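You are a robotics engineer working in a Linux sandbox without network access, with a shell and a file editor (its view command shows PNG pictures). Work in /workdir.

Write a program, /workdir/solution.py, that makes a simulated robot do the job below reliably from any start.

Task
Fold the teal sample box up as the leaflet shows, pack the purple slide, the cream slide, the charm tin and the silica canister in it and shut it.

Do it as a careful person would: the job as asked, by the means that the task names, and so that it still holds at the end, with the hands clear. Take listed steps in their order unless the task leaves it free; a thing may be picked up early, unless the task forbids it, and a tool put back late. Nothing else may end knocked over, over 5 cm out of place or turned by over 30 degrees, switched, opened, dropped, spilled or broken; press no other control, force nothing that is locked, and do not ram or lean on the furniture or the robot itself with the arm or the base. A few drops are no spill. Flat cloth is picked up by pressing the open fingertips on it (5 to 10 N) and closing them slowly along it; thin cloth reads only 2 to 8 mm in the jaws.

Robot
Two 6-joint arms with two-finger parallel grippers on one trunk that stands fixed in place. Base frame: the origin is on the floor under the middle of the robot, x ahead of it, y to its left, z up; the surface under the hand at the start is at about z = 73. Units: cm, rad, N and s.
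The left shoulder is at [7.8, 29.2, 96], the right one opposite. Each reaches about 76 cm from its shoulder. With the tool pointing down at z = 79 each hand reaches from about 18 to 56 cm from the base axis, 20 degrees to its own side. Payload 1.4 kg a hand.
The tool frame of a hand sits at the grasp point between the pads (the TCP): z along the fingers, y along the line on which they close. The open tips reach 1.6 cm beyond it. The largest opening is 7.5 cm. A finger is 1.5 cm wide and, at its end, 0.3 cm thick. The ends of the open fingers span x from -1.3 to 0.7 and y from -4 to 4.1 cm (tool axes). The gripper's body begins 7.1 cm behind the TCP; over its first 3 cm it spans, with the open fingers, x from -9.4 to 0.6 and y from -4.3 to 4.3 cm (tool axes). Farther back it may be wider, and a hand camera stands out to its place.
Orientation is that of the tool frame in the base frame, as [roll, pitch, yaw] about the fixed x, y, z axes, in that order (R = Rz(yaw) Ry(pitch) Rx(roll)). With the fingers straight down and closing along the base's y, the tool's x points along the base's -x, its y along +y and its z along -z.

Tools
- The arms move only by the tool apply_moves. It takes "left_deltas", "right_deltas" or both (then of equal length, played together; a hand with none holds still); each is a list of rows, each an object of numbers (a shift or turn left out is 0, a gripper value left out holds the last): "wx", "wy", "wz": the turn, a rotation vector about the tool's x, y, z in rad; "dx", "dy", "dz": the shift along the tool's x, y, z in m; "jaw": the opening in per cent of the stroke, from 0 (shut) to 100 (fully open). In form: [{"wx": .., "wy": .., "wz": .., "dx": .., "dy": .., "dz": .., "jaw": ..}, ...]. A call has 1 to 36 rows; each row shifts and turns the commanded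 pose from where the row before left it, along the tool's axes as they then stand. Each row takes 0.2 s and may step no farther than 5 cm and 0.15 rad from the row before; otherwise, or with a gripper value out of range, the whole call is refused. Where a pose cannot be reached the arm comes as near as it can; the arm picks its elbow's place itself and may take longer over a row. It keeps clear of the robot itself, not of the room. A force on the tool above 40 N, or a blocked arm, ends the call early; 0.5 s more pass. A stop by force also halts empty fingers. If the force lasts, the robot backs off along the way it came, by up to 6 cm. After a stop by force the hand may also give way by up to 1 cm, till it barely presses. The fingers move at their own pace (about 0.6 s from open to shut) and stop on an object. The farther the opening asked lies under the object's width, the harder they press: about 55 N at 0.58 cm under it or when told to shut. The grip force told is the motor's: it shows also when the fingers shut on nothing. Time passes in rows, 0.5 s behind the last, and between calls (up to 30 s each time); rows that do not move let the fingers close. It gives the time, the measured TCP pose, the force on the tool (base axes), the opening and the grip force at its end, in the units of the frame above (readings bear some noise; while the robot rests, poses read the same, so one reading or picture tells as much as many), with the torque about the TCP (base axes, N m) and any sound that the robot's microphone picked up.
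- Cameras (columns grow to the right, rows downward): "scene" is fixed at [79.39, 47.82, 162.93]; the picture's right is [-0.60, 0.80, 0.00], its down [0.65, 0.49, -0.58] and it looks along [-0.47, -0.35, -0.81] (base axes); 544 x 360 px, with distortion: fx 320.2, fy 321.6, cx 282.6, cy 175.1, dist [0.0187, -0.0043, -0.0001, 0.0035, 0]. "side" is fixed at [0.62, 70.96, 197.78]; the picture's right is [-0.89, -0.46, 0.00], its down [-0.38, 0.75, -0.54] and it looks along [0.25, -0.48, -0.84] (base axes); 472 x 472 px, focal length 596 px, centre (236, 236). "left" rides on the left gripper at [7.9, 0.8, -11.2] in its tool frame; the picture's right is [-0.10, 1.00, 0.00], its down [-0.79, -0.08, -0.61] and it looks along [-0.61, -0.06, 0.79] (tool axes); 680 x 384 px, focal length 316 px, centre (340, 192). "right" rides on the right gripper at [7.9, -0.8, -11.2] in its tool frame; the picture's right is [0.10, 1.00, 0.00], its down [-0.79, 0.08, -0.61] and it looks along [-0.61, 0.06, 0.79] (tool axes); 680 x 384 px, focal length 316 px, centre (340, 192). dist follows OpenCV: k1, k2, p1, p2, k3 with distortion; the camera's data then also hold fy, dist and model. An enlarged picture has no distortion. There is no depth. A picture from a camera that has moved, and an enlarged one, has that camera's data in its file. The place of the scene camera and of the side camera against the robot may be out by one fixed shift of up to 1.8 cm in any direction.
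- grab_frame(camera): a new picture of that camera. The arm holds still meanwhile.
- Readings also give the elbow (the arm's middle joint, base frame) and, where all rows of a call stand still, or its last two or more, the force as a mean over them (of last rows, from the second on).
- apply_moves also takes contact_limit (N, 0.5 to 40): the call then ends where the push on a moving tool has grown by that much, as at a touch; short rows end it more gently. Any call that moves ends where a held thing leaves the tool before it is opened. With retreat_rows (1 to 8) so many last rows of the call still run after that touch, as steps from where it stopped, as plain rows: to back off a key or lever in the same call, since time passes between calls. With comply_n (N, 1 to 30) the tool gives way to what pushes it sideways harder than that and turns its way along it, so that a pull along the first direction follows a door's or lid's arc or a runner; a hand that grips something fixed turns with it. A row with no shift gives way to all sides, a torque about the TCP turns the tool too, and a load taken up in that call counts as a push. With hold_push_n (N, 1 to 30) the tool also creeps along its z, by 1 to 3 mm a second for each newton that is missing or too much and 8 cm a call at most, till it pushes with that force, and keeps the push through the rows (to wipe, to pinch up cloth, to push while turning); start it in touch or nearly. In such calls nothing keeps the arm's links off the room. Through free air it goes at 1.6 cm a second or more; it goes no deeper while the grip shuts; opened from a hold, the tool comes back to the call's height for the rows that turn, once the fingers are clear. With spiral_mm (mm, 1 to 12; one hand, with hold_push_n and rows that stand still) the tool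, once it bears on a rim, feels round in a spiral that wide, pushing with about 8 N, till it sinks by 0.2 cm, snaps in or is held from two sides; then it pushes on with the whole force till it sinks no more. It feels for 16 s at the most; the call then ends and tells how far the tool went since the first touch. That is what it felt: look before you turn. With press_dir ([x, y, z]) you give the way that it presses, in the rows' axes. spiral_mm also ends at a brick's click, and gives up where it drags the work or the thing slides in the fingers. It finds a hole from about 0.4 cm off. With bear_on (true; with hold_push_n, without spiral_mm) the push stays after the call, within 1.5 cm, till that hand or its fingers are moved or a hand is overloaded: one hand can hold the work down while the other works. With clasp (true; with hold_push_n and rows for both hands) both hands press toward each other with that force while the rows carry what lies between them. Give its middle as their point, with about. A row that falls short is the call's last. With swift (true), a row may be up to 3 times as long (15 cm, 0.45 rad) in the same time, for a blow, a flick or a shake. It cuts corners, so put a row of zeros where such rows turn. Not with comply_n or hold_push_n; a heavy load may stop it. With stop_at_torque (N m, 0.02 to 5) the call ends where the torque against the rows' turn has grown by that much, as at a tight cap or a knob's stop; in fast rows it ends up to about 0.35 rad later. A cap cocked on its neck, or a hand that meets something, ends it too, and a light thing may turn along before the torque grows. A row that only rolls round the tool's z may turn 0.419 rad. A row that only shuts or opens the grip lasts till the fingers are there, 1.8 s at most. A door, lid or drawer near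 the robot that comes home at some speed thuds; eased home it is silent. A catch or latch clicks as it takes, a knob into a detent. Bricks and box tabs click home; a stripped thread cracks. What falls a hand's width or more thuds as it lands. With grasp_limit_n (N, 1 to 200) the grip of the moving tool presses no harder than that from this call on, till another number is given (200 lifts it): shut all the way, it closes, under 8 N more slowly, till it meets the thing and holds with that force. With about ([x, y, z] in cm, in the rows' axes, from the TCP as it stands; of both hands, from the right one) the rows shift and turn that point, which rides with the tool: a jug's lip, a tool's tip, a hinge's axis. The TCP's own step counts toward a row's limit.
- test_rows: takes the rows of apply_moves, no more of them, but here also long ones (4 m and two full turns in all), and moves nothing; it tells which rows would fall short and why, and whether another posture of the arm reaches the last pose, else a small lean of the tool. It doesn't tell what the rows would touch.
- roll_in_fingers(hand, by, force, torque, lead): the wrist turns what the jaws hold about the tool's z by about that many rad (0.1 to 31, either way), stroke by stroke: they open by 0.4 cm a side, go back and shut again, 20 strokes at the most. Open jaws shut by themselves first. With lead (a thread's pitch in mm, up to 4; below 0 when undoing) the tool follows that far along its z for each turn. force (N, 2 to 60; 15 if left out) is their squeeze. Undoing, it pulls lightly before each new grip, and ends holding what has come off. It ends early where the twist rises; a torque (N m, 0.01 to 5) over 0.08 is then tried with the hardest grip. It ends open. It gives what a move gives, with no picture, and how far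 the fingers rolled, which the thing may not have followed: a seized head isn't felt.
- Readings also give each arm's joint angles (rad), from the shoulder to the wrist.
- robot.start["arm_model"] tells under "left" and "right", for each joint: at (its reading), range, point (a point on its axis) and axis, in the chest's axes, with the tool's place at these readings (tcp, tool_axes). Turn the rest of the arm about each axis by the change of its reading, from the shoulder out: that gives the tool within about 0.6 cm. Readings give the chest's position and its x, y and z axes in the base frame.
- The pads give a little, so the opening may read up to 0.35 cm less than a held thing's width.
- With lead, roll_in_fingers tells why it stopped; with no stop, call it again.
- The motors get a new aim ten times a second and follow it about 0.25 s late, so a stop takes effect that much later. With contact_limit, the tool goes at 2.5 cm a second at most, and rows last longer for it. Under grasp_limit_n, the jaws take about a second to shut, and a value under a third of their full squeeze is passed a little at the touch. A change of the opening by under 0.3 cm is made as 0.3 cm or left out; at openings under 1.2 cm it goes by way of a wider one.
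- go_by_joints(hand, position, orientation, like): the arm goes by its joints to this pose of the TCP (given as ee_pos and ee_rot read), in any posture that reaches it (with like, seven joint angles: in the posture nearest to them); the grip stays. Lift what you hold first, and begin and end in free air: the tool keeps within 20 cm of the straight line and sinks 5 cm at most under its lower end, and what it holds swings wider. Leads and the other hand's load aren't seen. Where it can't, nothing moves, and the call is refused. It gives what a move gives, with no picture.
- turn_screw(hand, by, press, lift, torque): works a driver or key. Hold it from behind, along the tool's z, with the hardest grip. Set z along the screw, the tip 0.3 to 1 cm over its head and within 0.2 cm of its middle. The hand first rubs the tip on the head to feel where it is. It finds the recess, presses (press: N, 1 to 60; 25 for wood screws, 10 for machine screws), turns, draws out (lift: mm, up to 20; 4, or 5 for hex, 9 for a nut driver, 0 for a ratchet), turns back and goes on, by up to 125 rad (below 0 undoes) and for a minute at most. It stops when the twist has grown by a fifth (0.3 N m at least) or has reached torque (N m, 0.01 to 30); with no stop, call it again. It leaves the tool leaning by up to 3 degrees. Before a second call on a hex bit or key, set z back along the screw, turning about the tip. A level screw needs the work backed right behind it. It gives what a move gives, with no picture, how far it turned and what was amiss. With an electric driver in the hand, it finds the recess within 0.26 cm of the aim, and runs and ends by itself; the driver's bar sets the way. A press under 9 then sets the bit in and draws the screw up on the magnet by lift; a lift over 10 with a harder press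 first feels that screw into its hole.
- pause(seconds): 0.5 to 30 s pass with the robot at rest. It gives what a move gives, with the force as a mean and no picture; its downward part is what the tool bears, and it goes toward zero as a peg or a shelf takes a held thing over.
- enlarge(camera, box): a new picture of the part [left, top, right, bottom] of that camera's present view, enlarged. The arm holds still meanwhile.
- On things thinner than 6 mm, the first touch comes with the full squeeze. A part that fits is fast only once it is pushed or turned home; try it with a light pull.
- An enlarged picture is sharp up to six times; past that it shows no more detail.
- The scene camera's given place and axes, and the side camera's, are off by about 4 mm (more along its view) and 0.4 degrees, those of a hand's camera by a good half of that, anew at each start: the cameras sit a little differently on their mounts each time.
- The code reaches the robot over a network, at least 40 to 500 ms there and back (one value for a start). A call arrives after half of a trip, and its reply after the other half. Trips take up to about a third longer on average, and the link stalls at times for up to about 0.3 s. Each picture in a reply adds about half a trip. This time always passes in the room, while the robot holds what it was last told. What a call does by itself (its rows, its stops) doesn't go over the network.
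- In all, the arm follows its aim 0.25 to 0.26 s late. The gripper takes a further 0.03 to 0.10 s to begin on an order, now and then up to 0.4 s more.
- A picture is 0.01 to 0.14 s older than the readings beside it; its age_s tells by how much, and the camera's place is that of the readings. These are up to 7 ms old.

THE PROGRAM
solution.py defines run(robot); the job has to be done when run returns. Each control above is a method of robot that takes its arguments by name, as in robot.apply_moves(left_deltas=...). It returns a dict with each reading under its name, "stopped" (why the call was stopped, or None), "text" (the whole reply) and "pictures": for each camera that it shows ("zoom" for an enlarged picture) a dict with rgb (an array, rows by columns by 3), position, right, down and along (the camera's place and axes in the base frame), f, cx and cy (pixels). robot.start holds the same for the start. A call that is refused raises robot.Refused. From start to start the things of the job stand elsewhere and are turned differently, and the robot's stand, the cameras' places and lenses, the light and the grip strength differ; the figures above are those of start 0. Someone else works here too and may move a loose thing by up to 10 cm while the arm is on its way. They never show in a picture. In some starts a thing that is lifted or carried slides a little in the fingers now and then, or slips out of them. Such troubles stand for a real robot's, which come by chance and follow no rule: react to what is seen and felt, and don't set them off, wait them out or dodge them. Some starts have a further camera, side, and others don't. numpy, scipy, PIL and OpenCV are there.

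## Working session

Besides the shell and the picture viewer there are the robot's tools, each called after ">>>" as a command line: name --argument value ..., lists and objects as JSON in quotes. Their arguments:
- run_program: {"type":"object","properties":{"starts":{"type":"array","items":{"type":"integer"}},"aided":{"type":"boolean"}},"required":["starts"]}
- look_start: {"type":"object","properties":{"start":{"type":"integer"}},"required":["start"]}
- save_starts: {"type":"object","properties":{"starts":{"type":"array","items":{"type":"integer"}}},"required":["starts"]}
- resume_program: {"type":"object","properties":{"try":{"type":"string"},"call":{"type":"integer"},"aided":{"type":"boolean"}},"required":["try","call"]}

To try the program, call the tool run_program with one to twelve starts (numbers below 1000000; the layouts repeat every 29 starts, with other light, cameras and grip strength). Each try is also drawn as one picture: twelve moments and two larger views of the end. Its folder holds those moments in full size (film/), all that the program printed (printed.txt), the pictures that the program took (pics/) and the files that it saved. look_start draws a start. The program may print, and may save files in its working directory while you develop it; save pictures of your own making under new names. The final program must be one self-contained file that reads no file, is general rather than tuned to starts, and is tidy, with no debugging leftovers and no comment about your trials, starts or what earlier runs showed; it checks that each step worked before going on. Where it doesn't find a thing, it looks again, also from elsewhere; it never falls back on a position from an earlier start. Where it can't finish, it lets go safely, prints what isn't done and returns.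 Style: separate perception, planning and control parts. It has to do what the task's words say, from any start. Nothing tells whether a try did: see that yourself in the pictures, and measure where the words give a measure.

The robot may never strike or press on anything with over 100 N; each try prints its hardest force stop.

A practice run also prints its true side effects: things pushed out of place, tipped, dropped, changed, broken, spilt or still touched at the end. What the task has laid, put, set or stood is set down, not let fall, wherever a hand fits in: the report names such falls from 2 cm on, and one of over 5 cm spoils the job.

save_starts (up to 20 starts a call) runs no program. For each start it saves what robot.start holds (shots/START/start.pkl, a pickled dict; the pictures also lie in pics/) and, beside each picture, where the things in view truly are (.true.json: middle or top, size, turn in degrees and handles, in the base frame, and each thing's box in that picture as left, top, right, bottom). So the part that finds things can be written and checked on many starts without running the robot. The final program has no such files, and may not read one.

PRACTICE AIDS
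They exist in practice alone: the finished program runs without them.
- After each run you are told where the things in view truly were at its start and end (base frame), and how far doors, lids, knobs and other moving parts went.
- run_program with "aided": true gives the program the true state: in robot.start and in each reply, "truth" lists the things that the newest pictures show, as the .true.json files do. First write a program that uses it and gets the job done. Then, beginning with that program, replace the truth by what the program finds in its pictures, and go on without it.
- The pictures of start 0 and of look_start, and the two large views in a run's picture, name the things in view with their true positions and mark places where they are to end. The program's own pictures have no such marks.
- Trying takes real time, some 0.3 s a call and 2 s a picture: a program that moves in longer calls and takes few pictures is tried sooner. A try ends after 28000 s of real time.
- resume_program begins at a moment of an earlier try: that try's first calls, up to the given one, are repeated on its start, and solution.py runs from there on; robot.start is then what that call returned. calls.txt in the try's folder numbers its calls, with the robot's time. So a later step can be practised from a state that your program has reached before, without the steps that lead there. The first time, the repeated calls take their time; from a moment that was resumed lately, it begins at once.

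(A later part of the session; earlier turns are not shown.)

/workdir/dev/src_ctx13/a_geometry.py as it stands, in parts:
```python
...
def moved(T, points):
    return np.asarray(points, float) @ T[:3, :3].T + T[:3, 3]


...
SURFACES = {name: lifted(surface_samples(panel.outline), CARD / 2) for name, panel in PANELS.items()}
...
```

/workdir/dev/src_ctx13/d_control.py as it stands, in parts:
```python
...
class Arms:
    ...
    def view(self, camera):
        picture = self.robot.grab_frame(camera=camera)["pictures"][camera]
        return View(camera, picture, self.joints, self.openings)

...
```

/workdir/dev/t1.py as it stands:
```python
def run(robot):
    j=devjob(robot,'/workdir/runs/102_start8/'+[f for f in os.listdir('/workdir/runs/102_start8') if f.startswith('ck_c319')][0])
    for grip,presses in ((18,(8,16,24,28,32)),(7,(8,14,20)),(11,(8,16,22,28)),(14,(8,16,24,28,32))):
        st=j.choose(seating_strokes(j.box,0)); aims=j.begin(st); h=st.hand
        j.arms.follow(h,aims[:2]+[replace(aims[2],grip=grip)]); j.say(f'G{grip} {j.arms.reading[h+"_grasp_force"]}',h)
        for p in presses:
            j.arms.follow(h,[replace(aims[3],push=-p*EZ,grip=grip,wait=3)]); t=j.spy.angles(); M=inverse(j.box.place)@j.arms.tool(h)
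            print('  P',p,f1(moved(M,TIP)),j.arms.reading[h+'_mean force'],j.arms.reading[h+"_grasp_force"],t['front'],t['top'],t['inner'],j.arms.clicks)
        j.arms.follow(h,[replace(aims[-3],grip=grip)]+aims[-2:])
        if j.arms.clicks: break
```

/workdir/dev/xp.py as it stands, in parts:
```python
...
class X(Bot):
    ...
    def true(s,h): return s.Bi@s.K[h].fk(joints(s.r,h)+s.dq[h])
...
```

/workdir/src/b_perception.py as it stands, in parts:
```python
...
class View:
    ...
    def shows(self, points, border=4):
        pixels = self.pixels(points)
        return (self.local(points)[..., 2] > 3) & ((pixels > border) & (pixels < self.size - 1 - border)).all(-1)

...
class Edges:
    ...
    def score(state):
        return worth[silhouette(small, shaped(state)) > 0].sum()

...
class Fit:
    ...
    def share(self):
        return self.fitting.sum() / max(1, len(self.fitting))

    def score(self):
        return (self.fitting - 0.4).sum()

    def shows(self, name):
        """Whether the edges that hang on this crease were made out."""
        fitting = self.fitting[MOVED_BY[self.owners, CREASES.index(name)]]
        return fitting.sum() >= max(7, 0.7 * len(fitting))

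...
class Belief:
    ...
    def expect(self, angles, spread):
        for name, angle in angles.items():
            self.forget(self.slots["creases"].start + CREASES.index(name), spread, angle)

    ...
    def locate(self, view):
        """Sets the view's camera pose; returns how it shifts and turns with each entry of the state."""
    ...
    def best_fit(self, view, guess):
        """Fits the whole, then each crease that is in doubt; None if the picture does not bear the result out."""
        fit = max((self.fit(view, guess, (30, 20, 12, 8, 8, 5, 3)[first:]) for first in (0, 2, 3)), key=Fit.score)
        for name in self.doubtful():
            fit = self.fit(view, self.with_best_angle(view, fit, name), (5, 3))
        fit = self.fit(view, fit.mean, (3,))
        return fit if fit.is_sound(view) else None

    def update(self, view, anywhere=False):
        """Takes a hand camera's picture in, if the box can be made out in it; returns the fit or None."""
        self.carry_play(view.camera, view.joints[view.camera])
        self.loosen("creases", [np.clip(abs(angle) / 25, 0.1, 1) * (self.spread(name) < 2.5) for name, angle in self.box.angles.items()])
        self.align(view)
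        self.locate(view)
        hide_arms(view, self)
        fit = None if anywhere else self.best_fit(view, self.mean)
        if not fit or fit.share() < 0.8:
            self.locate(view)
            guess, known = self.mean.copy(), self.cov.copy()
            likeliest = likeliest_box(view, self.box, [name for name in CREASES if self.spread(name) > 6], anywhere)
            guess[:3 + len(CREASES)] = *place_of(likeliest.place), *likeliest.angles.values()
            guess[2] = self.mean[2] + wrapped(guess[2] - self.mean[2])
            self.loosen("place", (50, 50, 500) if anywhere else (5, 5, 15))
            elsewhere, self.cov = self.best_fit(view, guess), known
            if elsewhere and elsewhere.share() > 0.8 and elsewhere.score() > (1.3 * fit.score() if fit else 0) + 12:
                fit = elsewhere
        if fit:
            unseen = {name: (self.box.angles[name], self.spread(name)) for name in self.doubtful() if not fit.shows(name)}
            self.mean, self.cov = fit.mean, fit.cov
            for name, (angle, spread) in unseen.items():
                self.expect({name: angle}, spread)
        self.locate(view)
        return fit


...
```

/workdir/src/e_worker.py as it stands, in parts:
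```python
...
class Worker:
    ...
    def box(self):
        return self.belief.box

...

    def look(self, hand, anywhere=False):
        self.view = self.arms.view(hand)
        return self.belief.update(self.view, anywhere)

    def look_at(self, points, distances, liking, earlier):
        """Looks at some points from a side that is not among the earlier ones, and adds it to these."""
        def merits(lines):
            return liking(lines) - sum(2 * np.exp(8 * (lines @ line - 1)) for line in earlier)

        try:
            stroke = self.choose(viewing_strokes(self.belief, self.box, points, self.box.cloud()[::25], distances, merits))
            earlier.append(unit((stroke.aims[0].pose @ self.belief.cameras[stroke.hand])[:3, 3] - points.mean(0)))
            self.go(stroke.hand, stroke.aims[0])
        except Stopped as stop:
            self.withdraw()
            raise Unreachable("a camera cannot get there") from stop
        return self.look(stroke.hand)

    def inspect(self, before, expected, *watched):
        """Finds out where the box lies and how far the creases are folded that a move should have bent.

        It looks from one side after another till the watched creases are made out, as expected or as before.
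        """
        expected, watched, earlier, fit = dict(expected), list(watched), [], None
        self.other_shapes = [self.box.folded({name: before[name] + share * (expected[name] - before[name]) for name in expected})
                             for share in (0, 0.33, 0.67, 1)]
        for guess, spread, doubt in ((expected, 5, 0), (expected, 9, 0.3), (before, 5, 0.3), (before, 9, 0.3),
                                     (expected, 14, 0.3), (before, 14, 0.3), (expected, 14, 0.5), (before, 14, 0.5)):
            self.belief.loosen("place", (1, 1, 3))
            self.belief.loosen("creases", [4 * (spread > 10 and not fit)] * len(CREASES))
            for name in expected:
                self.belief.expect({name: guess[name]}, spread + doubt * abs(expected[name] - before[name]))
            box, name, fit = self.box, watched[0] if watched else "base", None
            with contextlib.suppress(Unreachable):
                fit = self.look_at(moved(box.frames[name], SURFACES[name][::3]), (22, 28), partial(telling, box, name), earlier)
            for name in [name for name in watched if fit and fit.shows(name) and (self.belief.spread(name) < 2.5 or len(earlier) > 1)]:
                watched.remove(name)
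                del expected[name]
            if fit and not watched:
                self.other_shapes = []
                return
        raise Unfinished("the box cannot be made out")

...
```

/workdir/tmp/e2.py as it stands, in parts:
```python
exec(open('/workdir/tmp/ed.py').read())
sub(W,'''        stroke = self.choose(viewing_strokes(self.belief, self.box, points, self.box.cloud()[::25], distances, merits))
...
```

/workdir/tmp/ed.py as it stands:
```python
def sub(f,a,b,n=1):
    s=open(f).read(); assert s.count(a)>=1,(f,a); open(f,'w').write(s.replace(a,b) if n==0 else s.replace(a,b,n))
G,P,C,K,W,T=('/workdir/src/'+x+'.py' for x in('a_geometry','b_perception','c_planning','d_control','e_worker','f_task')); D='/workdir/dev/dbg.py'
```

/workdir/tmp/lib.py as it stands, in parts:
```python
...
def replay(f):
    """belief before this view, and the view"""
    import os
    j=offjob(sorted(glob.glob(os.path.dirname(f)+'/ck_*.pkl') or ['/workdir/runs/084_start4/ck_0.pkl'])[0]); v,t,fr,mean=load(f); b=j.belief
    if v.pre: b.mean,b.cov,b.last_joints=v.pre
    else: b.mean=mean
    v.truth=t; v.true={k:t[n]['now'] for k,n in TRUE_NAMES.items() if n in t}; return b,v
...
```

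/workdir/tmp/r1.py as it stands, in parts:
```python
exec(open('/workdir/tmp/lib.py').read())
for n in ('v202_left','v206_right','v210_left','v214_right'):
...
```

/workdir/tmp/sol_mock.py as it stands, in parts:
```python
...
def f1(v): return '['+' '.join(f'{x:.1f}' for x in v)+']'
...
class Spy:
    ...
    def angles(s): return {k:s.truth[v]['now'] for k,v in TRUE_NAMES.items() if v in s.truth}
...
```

View /workdir/tmp/a.png

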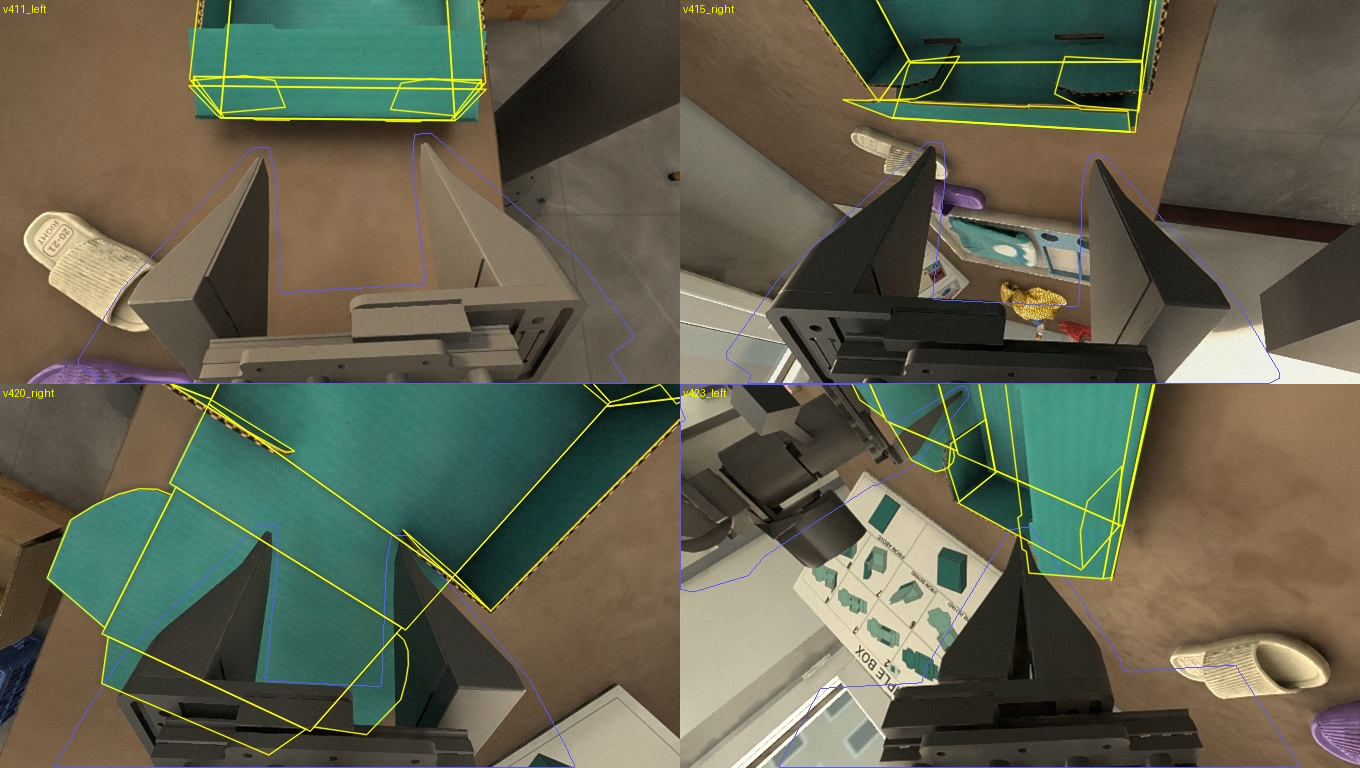

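```bash
cd /workdir && python3 - <<'E'
exec(open('/workdir/tmp/ed.py').read())
sub(P,'''    def update(self, view, anywhere=False):
        """Takes a hand camera's picture in, if the box can be made out in it; returns the fit or None."""''','''    def better_fit(self, view, fit, angles):
        """Tries other angles for some creases; they take the place of the expected ones if they suit the picture better."""
        expected = self.mean.copy()
        self["creases"][:] = list((self.box.angles | angles).values())
        rival = self.best_fit(view, self.mean)
        if rival and (not fit or rival.score() > fit.score() and rival.share() > fit.share()):
            return rival
        self.mean = expected
        return fit

    def update(self, view, anywhere=False, otherwise=None):
        """Takes a hand camera's picture in, if the box can be made out in it; returns the fit or None."""''')
sub(P,'''        if not fit or fit.share() < 0.8:
            self.locate(view)''','''        if otherwise and (not fit or fit.share() < 0.95):
            fit = self.better_fit(view, fit, otherwise)
        if not fit or fit.share() < 0.8:
            self.locate(view)''')
sub(W,'''    def look(self, hand, anywhere=False):
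        self.view = self.arms.view(hand)
        return self.belief.update(self.view, anywhere)

    def look_at(self, points, distances, liking, earlier):''','''    def look(self, hand, anywhere=False, otherwise=None):
        self.view = self.arms.view(hand)
        return self.belief.update(self.view, anywhere, otherwise)

    def look_at(self, points, distances, liking, earlier, otherwise=None):''')
sub(W,'''        return self.look(stroke.hand)

    def inspect''','''        return self.look(stroke.hand, otherwise=otherwise)

    def inspect''')
sub(W,'''                fit = self.look_at(moved(box.frames[name], SURFACES[name][::3]), (22, 28), partial(telling, box, name), earlier)
''','''                fit = self.look_at(moved(box.frames[name], SURFACES[name][::3]), (22, 28), partial(telling, box, name), earlier,
                                   {name: (before if guess is expected else expected)[name] for name in expected})
''')
E
cat > tmp/r2.py <<'E'
exec(open('/workdir/tmp/lib.py').read())
E={"front": 89.5, "top": 78, "inner": 101, "side+": 89, "side-": 89}; F={"front":48,"top":45,"inner":58,"side+":86,"side-":87}
for run,n in (('105_start12','v411_left'),('105_start12','v415_right'),('105_start12','v435_left'),('105_start12','v439_right'),('102_start8','v319_left'),('102_start8','v330_right')):
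  for sp,d in ((5,0),(9,.3)):
    b,v=replay(f'/workdir/runs/{run}/{n}.vw'); b0=replay(f'/workdir/runs/105_start12/v411_left.vw')[0] if '105' in run else b
    b.mean,b.cov,b.last_joints=b0.mean.copy(),b0.cov.copy(),b0.last_joints
    for k in E: b.expect({k:E[k]},sp+d*abs(E[k]-F[k]))
    t=time.time(); f=b.update(v,False,F)
    print(n,sp,f and (round(f.share(),2),round(f.score()),f.shows('front')),[round(b.box.angles[k]) for k in E],[round(v.true[k]) for k in E],f1(b['place']),round(time.time()-t,1))
E
python3 tmp/r2.py
```

```text
v411_left 5 (np.float64(0.93), 67, np.True_) [46, 44, 57, 87, 87] [51, 35, 61, 85, 90] [43.1 7.0 -180.3] 0.6
v411_left 9 (np.float64(0.96), 69, np.True_) [45, 23, 80, 87, 87] [51, 35, 61, 85, 90] [43.1 6.9 -180.3] 1.2
v415_right 5 (np.float64(0.85), 89, np.True_) [50, 43, 55, 86, 87] [51, 35, 61, 85, 90] [43.2 7.4 -180.9] 0.6
v415_right 9 (np.float64(0.87), 93, np.True_) [57, 42, 49, 86, 87] [51, 35, 61, 85, 90] [43.2 7.5 -180.9] 1.2
v435_left 5 None [90, 78, 101, 89, 89] [17, 34, 75, 85, 90] [43.2 7.2 -180.6] 0.9
v435_left 9 None [90, 78, 101, 89, 89] [17, 34, 75, 85, 90] [43.2 7.2 -180.6] 2.3
v439_right 5 None [90, 78, 101, 89, 89] [17, 34, 75, 85, 90] [43.2 7.2 -180.6] 0.9
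v439_right 9 (np.float64(0.85), 27, np.False_) [48, 45, 58, 87, 89] [17, 34, 75, 85, 90] [43.1 7.2 -180.9] 1.2
v319_left 5 (np.float64(0.96), 90, np.True_) [90, 83, 106, 91, 91] [90, 70, 107, 90, 90] [39.3 6.8 -177.6] 0.3
v319_left 9 (np.float64(0.94), 88, np.True_) [90, 83, 106, 91, 91] [90, 70, 107, 90, 90] [39.3 6.8 -177.6] 1.1
v330_right 5 (np.float64(0.99), 103, np.True_) [87, 73, 101, 88, 89] [90, 70, 109, 88, 89] [39.5 6.8 -177.7] 0.3
v330_right 9 (np.float64(0.99), 87, np.True_) [87, 64, 101, 88, 89] [90, 70, 109, 88, 89] [39.5 6.8 -177.7] 0.6
```

```bash
cd /workdir && wc -l src/*.py && cat src/f_task.py
```

```text
   413 src/a_geometry.py
   628 src/b_perception.py
   790 src/c_planning.py
   150 src/d_control.py
   289 src/e_worker.py
   223 src/f_task.py
  2493 total


# ======================================================================================================
# The task
# ======================================================================================================

TRIES = 4
PIN_SPOTS = list(itertools.product((-4, 0, 4), (-17, -11, -5, 5, 11, 17)))


class Job(Worker):
    """The leaflet's steps. Each is repeated till a look shows that it has worked."""

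    def repeat(self, what, done, move, expected, *watched, failed=None):
        for _ in range(TRIES):
            before = self.box.angles
            if done(before):
                return
            try:
                move()
            except Stopped:
                self.withdraw()
            self.inspect(before | (failed or {}), expected, *watched)
        if not done(self.box.angles):
            raise Unfinished(what)

    def bring(self, kinds, barred):
        """Slides the box to the station that suits some kinds of strokes best, unless they go about as well where it lies."""
        def worth(place):
            bests = [ranked(self.belief, kind(self.box.at(place)), self.obstacles, 6) for kind in kinds]
            return sum(best[0].merit if best else -6 for best in bests) - sum(3 for x in barred if abs(x - place[0]) < 1.2)

        def suits(enough, _=None):
            place = place_of(self.box.place)
            return abs(place[1] - places[0, 1]) < 3 and abs(wrapped(place[2] - places[0, 2])) < 5 and worth(place) > enough

        places = stations(self.box, self.table)
        if not suits(-0.6):
            worths = np.array([worth(place) for place in places])
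            best = np.argmax(np.convolve(np.pad(worths, 1, "edge"), (1, 2, 1), "valid") - abs(places[:, 0] - 40.5) / 5)
            with contextlib.suppress(Unfinished):
                self.repeat("the box cannot be slid", partial(suits, worths[best] - 0.5), lambda: self.drag(places[best]), {})

    def work(self, kind, spots=None, press=20, then=()):
        """Makes a stroke of some kind, at a place that suits it and those that then follow; spots are for pinning."""
        barred = []
        for last in (False, False, True):
            self.bring((kind, *then), barred)
            try:
                return self.make_held(kind(self.box), spots, press) if spots else self.make(kind(self.box))
            except Unreachable:
                if last:
                    raise
                barred.append(self.box.place[0, 3])

    def far_first(self, kind):
        return sorted((kind + "+", kind + "-"), key=lambda name: -self.box.crease(name)[0][0])

    def move_sample(self, name, places, done, into_box=False):
        for _ in range(TRIES + 1):
            sample = self.find(name)
            if done(sample):
                return
            try:
                self.carry(sample, places(sample), into_box)
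            except Stopped:
                self.withdraw()
        if not done(self.find(name)):
            raise Unfinished(f"the {name} cannot be moved")

    def put_aside(self, name, room):
        """Sets a sample down within easy reach, where it has this room."""
        sample = self.find(name)
        places = resting_places(self.belief, sample, self.table, np.vstack([self.things_besides(name), self.box.cloud()]), room)
        self.move_sample(name, lambda _: places,
                         lambda seen: any(seen.distance(seen.at(place)) < 2.2 for _, place in places))

    def make_room(self):
        room = work_zone(self.box, stations(self.box, self.table))
        for name in list(self.samples):
            if room(self.samples[name]) < 0:
                self.put_aside(name, room)

    def sweep(self, name, spots, places, outermost=None, **how):
        """Folds a panel up. If it lies flat, its free edge is first raised far enough for a finger to get under it."""
        outermost = outermost or name
        bent = FRONT if name == "front" else [name]
        sweeps = partial(sweeping_strokes, name=name, places=places, outermost=outermost, **how)

        def lifts(box):
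            return lifting_strokes(box, outermost, places) if self.table.inset(box.crease(outermost)[0]) > 1.5 else ()

        self.repeat(f"the {outermost} cannot be raised", lambda now: sum(now[crease] for crease in bent) > 6.5,
                    lambda: self.work(lifts, then=[sweeps]), dict.fromkeys(bent, 10 / len(bent)), outermost)
        self.work(sweeps, spots)

    def fold_sides(self):
        for side in self.far_first("side"):
            wanted = iter((83.3, 82, 80, 78, 76))
            self.repeat(f"the {side} wall does not stand", lambda now: now[side] > next(wanted),
                        lambda: self.sweep(side, PIN_SPOTS, (-4.5, 0, 4.5), end=139, depth=1.2, presses=(10, 18, 25, 31)),
                        {side: 87} | dict.fromkeys(children(side), -14), side)

    def right_sides(self):
        for side in ("side+", "side-"):
            with contextlib.suppress(Unfinished):
                self.repeat("", lambda now: now[side] > 85,
                            lambda: self.work(partial(righting_strokes, side=side), PIN_SPOTS), {side: 88}, side)

    def fold_ears(self):
        for ear in [ear for side in self.far_first("side")[::-1] for ear in children(side)]:
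            side = PANELS[ear].parent
            self.repeat(f"the {ear} does not stay in", lambda now: now[ear] > 87,
                        lambda: self.work(partial(ear_strokes, name=ear, end=174), PIN_SPOTS), {ear: 93, side: 85}, ear, side)
        self.right_sides()

    def seat_tabs(self, along, grip):
        self.make(seating_strokes(self.box, along, grip))
        self.make(pressing_strokes(self.box, -7.0, RIM + 0.3, 15, (*FRONT, "base")))

    def fold_front(self):
        spots = [(x, y) for x, y in PIN_SPOTS if y > 0]
        self.repeat("the front wall does not rise", lambda now: now["front"] > 28,
                    lambda: self.sweep("front", spots, (-1.5, 0, 1.5), "inner", end=92, depth=4.2, tilts=(55, 50, 45)),
                    {"front": 44, "top": 11, "inner": 3, "side+": 84, "side-": 84}, "front", "side+", "side-")
        self.right_sides()
        self.arms.clicks = 0
        self.repeat("the inner wall does not stay rolled in", lambda now: now["front"] > 82 and now["top"] + now["inner"] > 160,
                    lambda: self.work(rolling_strokes, spots),
                    {"front": 89.5, "top": 71, "inner": 108, "side+": 89, "side-": 89}, "front")
        self.belief.expect(dict.fromkeys(("front", "side+", "side-", "front ear+", "front ear-"), 89.7), 1)
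        ways = iter(((0, 7), (3, 10), (-3, 7), (0, 12)))
        self.repeat("the tabs do not click home", lambda _: self.arms.clicks >= 2,
                    lambda: self.seat_tabs(*next(ways)), {"top": 83, "inner": 96.5})
        self.belief.expect({"front": 89.7, "top": 83, "inner": 96.5}, 1)

    def fold_lid(self):
        spots = list(itertools.product((-5, 0, 5), (11, 16, 21)))
        for wing in self.far_first("wing"):
            self.repeat(f"the {wing} does not stand", lambda now: now[wing] > 89,
                        lambda: self.sweep(wing, spots, (-1, 0, 1), end=172, depth=1.4), {wing: 94}, wing)
        spots = list(itertools.product((-7, -4, 4, 7), (16.5, 18.5)))
        self.repeat("the flap does not stay bent", lambda now: now["flap"] > 40,
                    lambda: self.sweep("flap", spots, (-3, 0, 3), end=104, depth=1.4), {"flap": 54}, "flap")
        floor = list(itertools.product((-4, 0, 4), (-4, -2, 0)))
        self.repeat("the back wall does not rise", lambda now: now["back"] > 24,
                    lambda: self.work(raising_strokes, floor, 12), {"back": 33, "lid": 2, "flap": 54}, "back")

    def pack(self, name):
        """Puts a sample into the box, by way of a handier place if need be."""
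        def put_in():
            self.move_sample(name, lambda sample: slot_places(self.box, sample, self.things_besides(name)),
                             lambda sample: is_packed(self.box, sample) and leaves_room(self.box, sample), True)

        try:
            try:
                put_in()
            except Unreachable:
                if not is_packed(self.box, self.samples[name], -0.5):
                    self.put_aside(name, lambda sample: sample.room(self.box.cloud()) - 6)
                    put_in()
        except Unfinished:
            if not is_packed(self.box, self.samples[name], -0.5):
                raise

    def over_flap(self, hand):
        """Takes a hand over the lid's front corner, looks there, and returns the aims that tuck the flap in."""
        self.arms.set_fingers(hand, 5.8)
        tucks = ranked(self.belief, tucking_strokes(self.box, hand), self.obstacles)
        tuck = next((tuck for tuck in tucks if self.arms.allows({hand: self.path([tuck], 30, False)})), None)
        if not tuck:
            raise Unreachable("the flap cannot be reached")
        above = tuck.aims[0]
        self.go(hand, replace(above, pose=shifted(above.pose, 10 * self.box.direction(-EY))))
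        self.arms.follow(hand, [replace(above, wait=2)])
        self.look(hand)
        return min(tucking_strokes(self.box, hand), key=lambda tuck: np.dot(gap(tuck.aims[0].pose, above.pose), (1, 20))).aims

    def tuck(self):
        """One hand pushes the lid half way over and then backs the wall; the other guides the flap in."""
        stroke, hold = self.choose_held(shutting_strokes(self.box), lambda hand: rim_holding_strokes(self.box, hand))
        pusher, tucker = stroke.hand, hold.hand
        pinning = self.begin(hold)
        self.arms.follow(tucker, pinning)
        pushing = self.begin(stroke)
        self.arms.follow(pusher, pushing)
        self.arms.follow(tucker, pinning[-2::-1])
        self.belief.expect({"back": 90}, 1.5)
        self.belief.expect({"lid": 52, "flap": self.box.angles["flap"]}, 4)
        tucking = self.over_flap(tucker)
        going, backing = backing_aims(self.box, pushing[-1], tucking[3:])
        self.arms.follow(tucker, tucking[:3])
        self.arms.follow(pusher, going)
        self.arms.pass_through({tucker: tucking[3:], pusher: backing})
        self.arms.follow(pusher, [raised(backing[-1], 8)])

    def shut(self):
        self.samples.clear()
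        self.repeat("the flap is not tucked in", lambda now: now["back"] + now["lid"] > 162, self.tuck,
                    {"back": 87, "lid": 82, "flap": 93}, "lid", failed={"back": 49, "lid": 41, "flap": 62})
        self.repeat("the lid is not down", lambda now: now["back"] + now["lid"] > 177, lambda: self.make(
            pressing_strokes(self.box, -3, self.box.point(0, 24, 0, "lid")[2] - TABLE, 10, (*LID, *FRONT))),
            {"back": 88, "lid": 93}, "lid")

    def steps(self):
        return [("finding the things", self.survey), ("making room", self.make_room),
                ("the side walls", self.fold_sides), ("the ears", self.fold_ears), ("the front wall", self.fold_front),
                ("the lid", self.fold_lid), *((f"packing the {s.name}", partial(self.pack, s.name)) for s in SAMPLES),
                ("shutting the box", self.shut)]


def run(robot):
    job = Job(robot)
    steps = job.steps()
    try:
        while steps:
            steps[0][1]()
            steps.pop(0)
        job.park(*HANDS)
        print("The box is folded, packed and shut.")
    except (Unfinished, Stopped, robot.Refused) as trouble:
        job.withdraw()
        print(f"Stopped: {trouble}. Not done: {', '.join(name for name, _ in steps)}.")
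```

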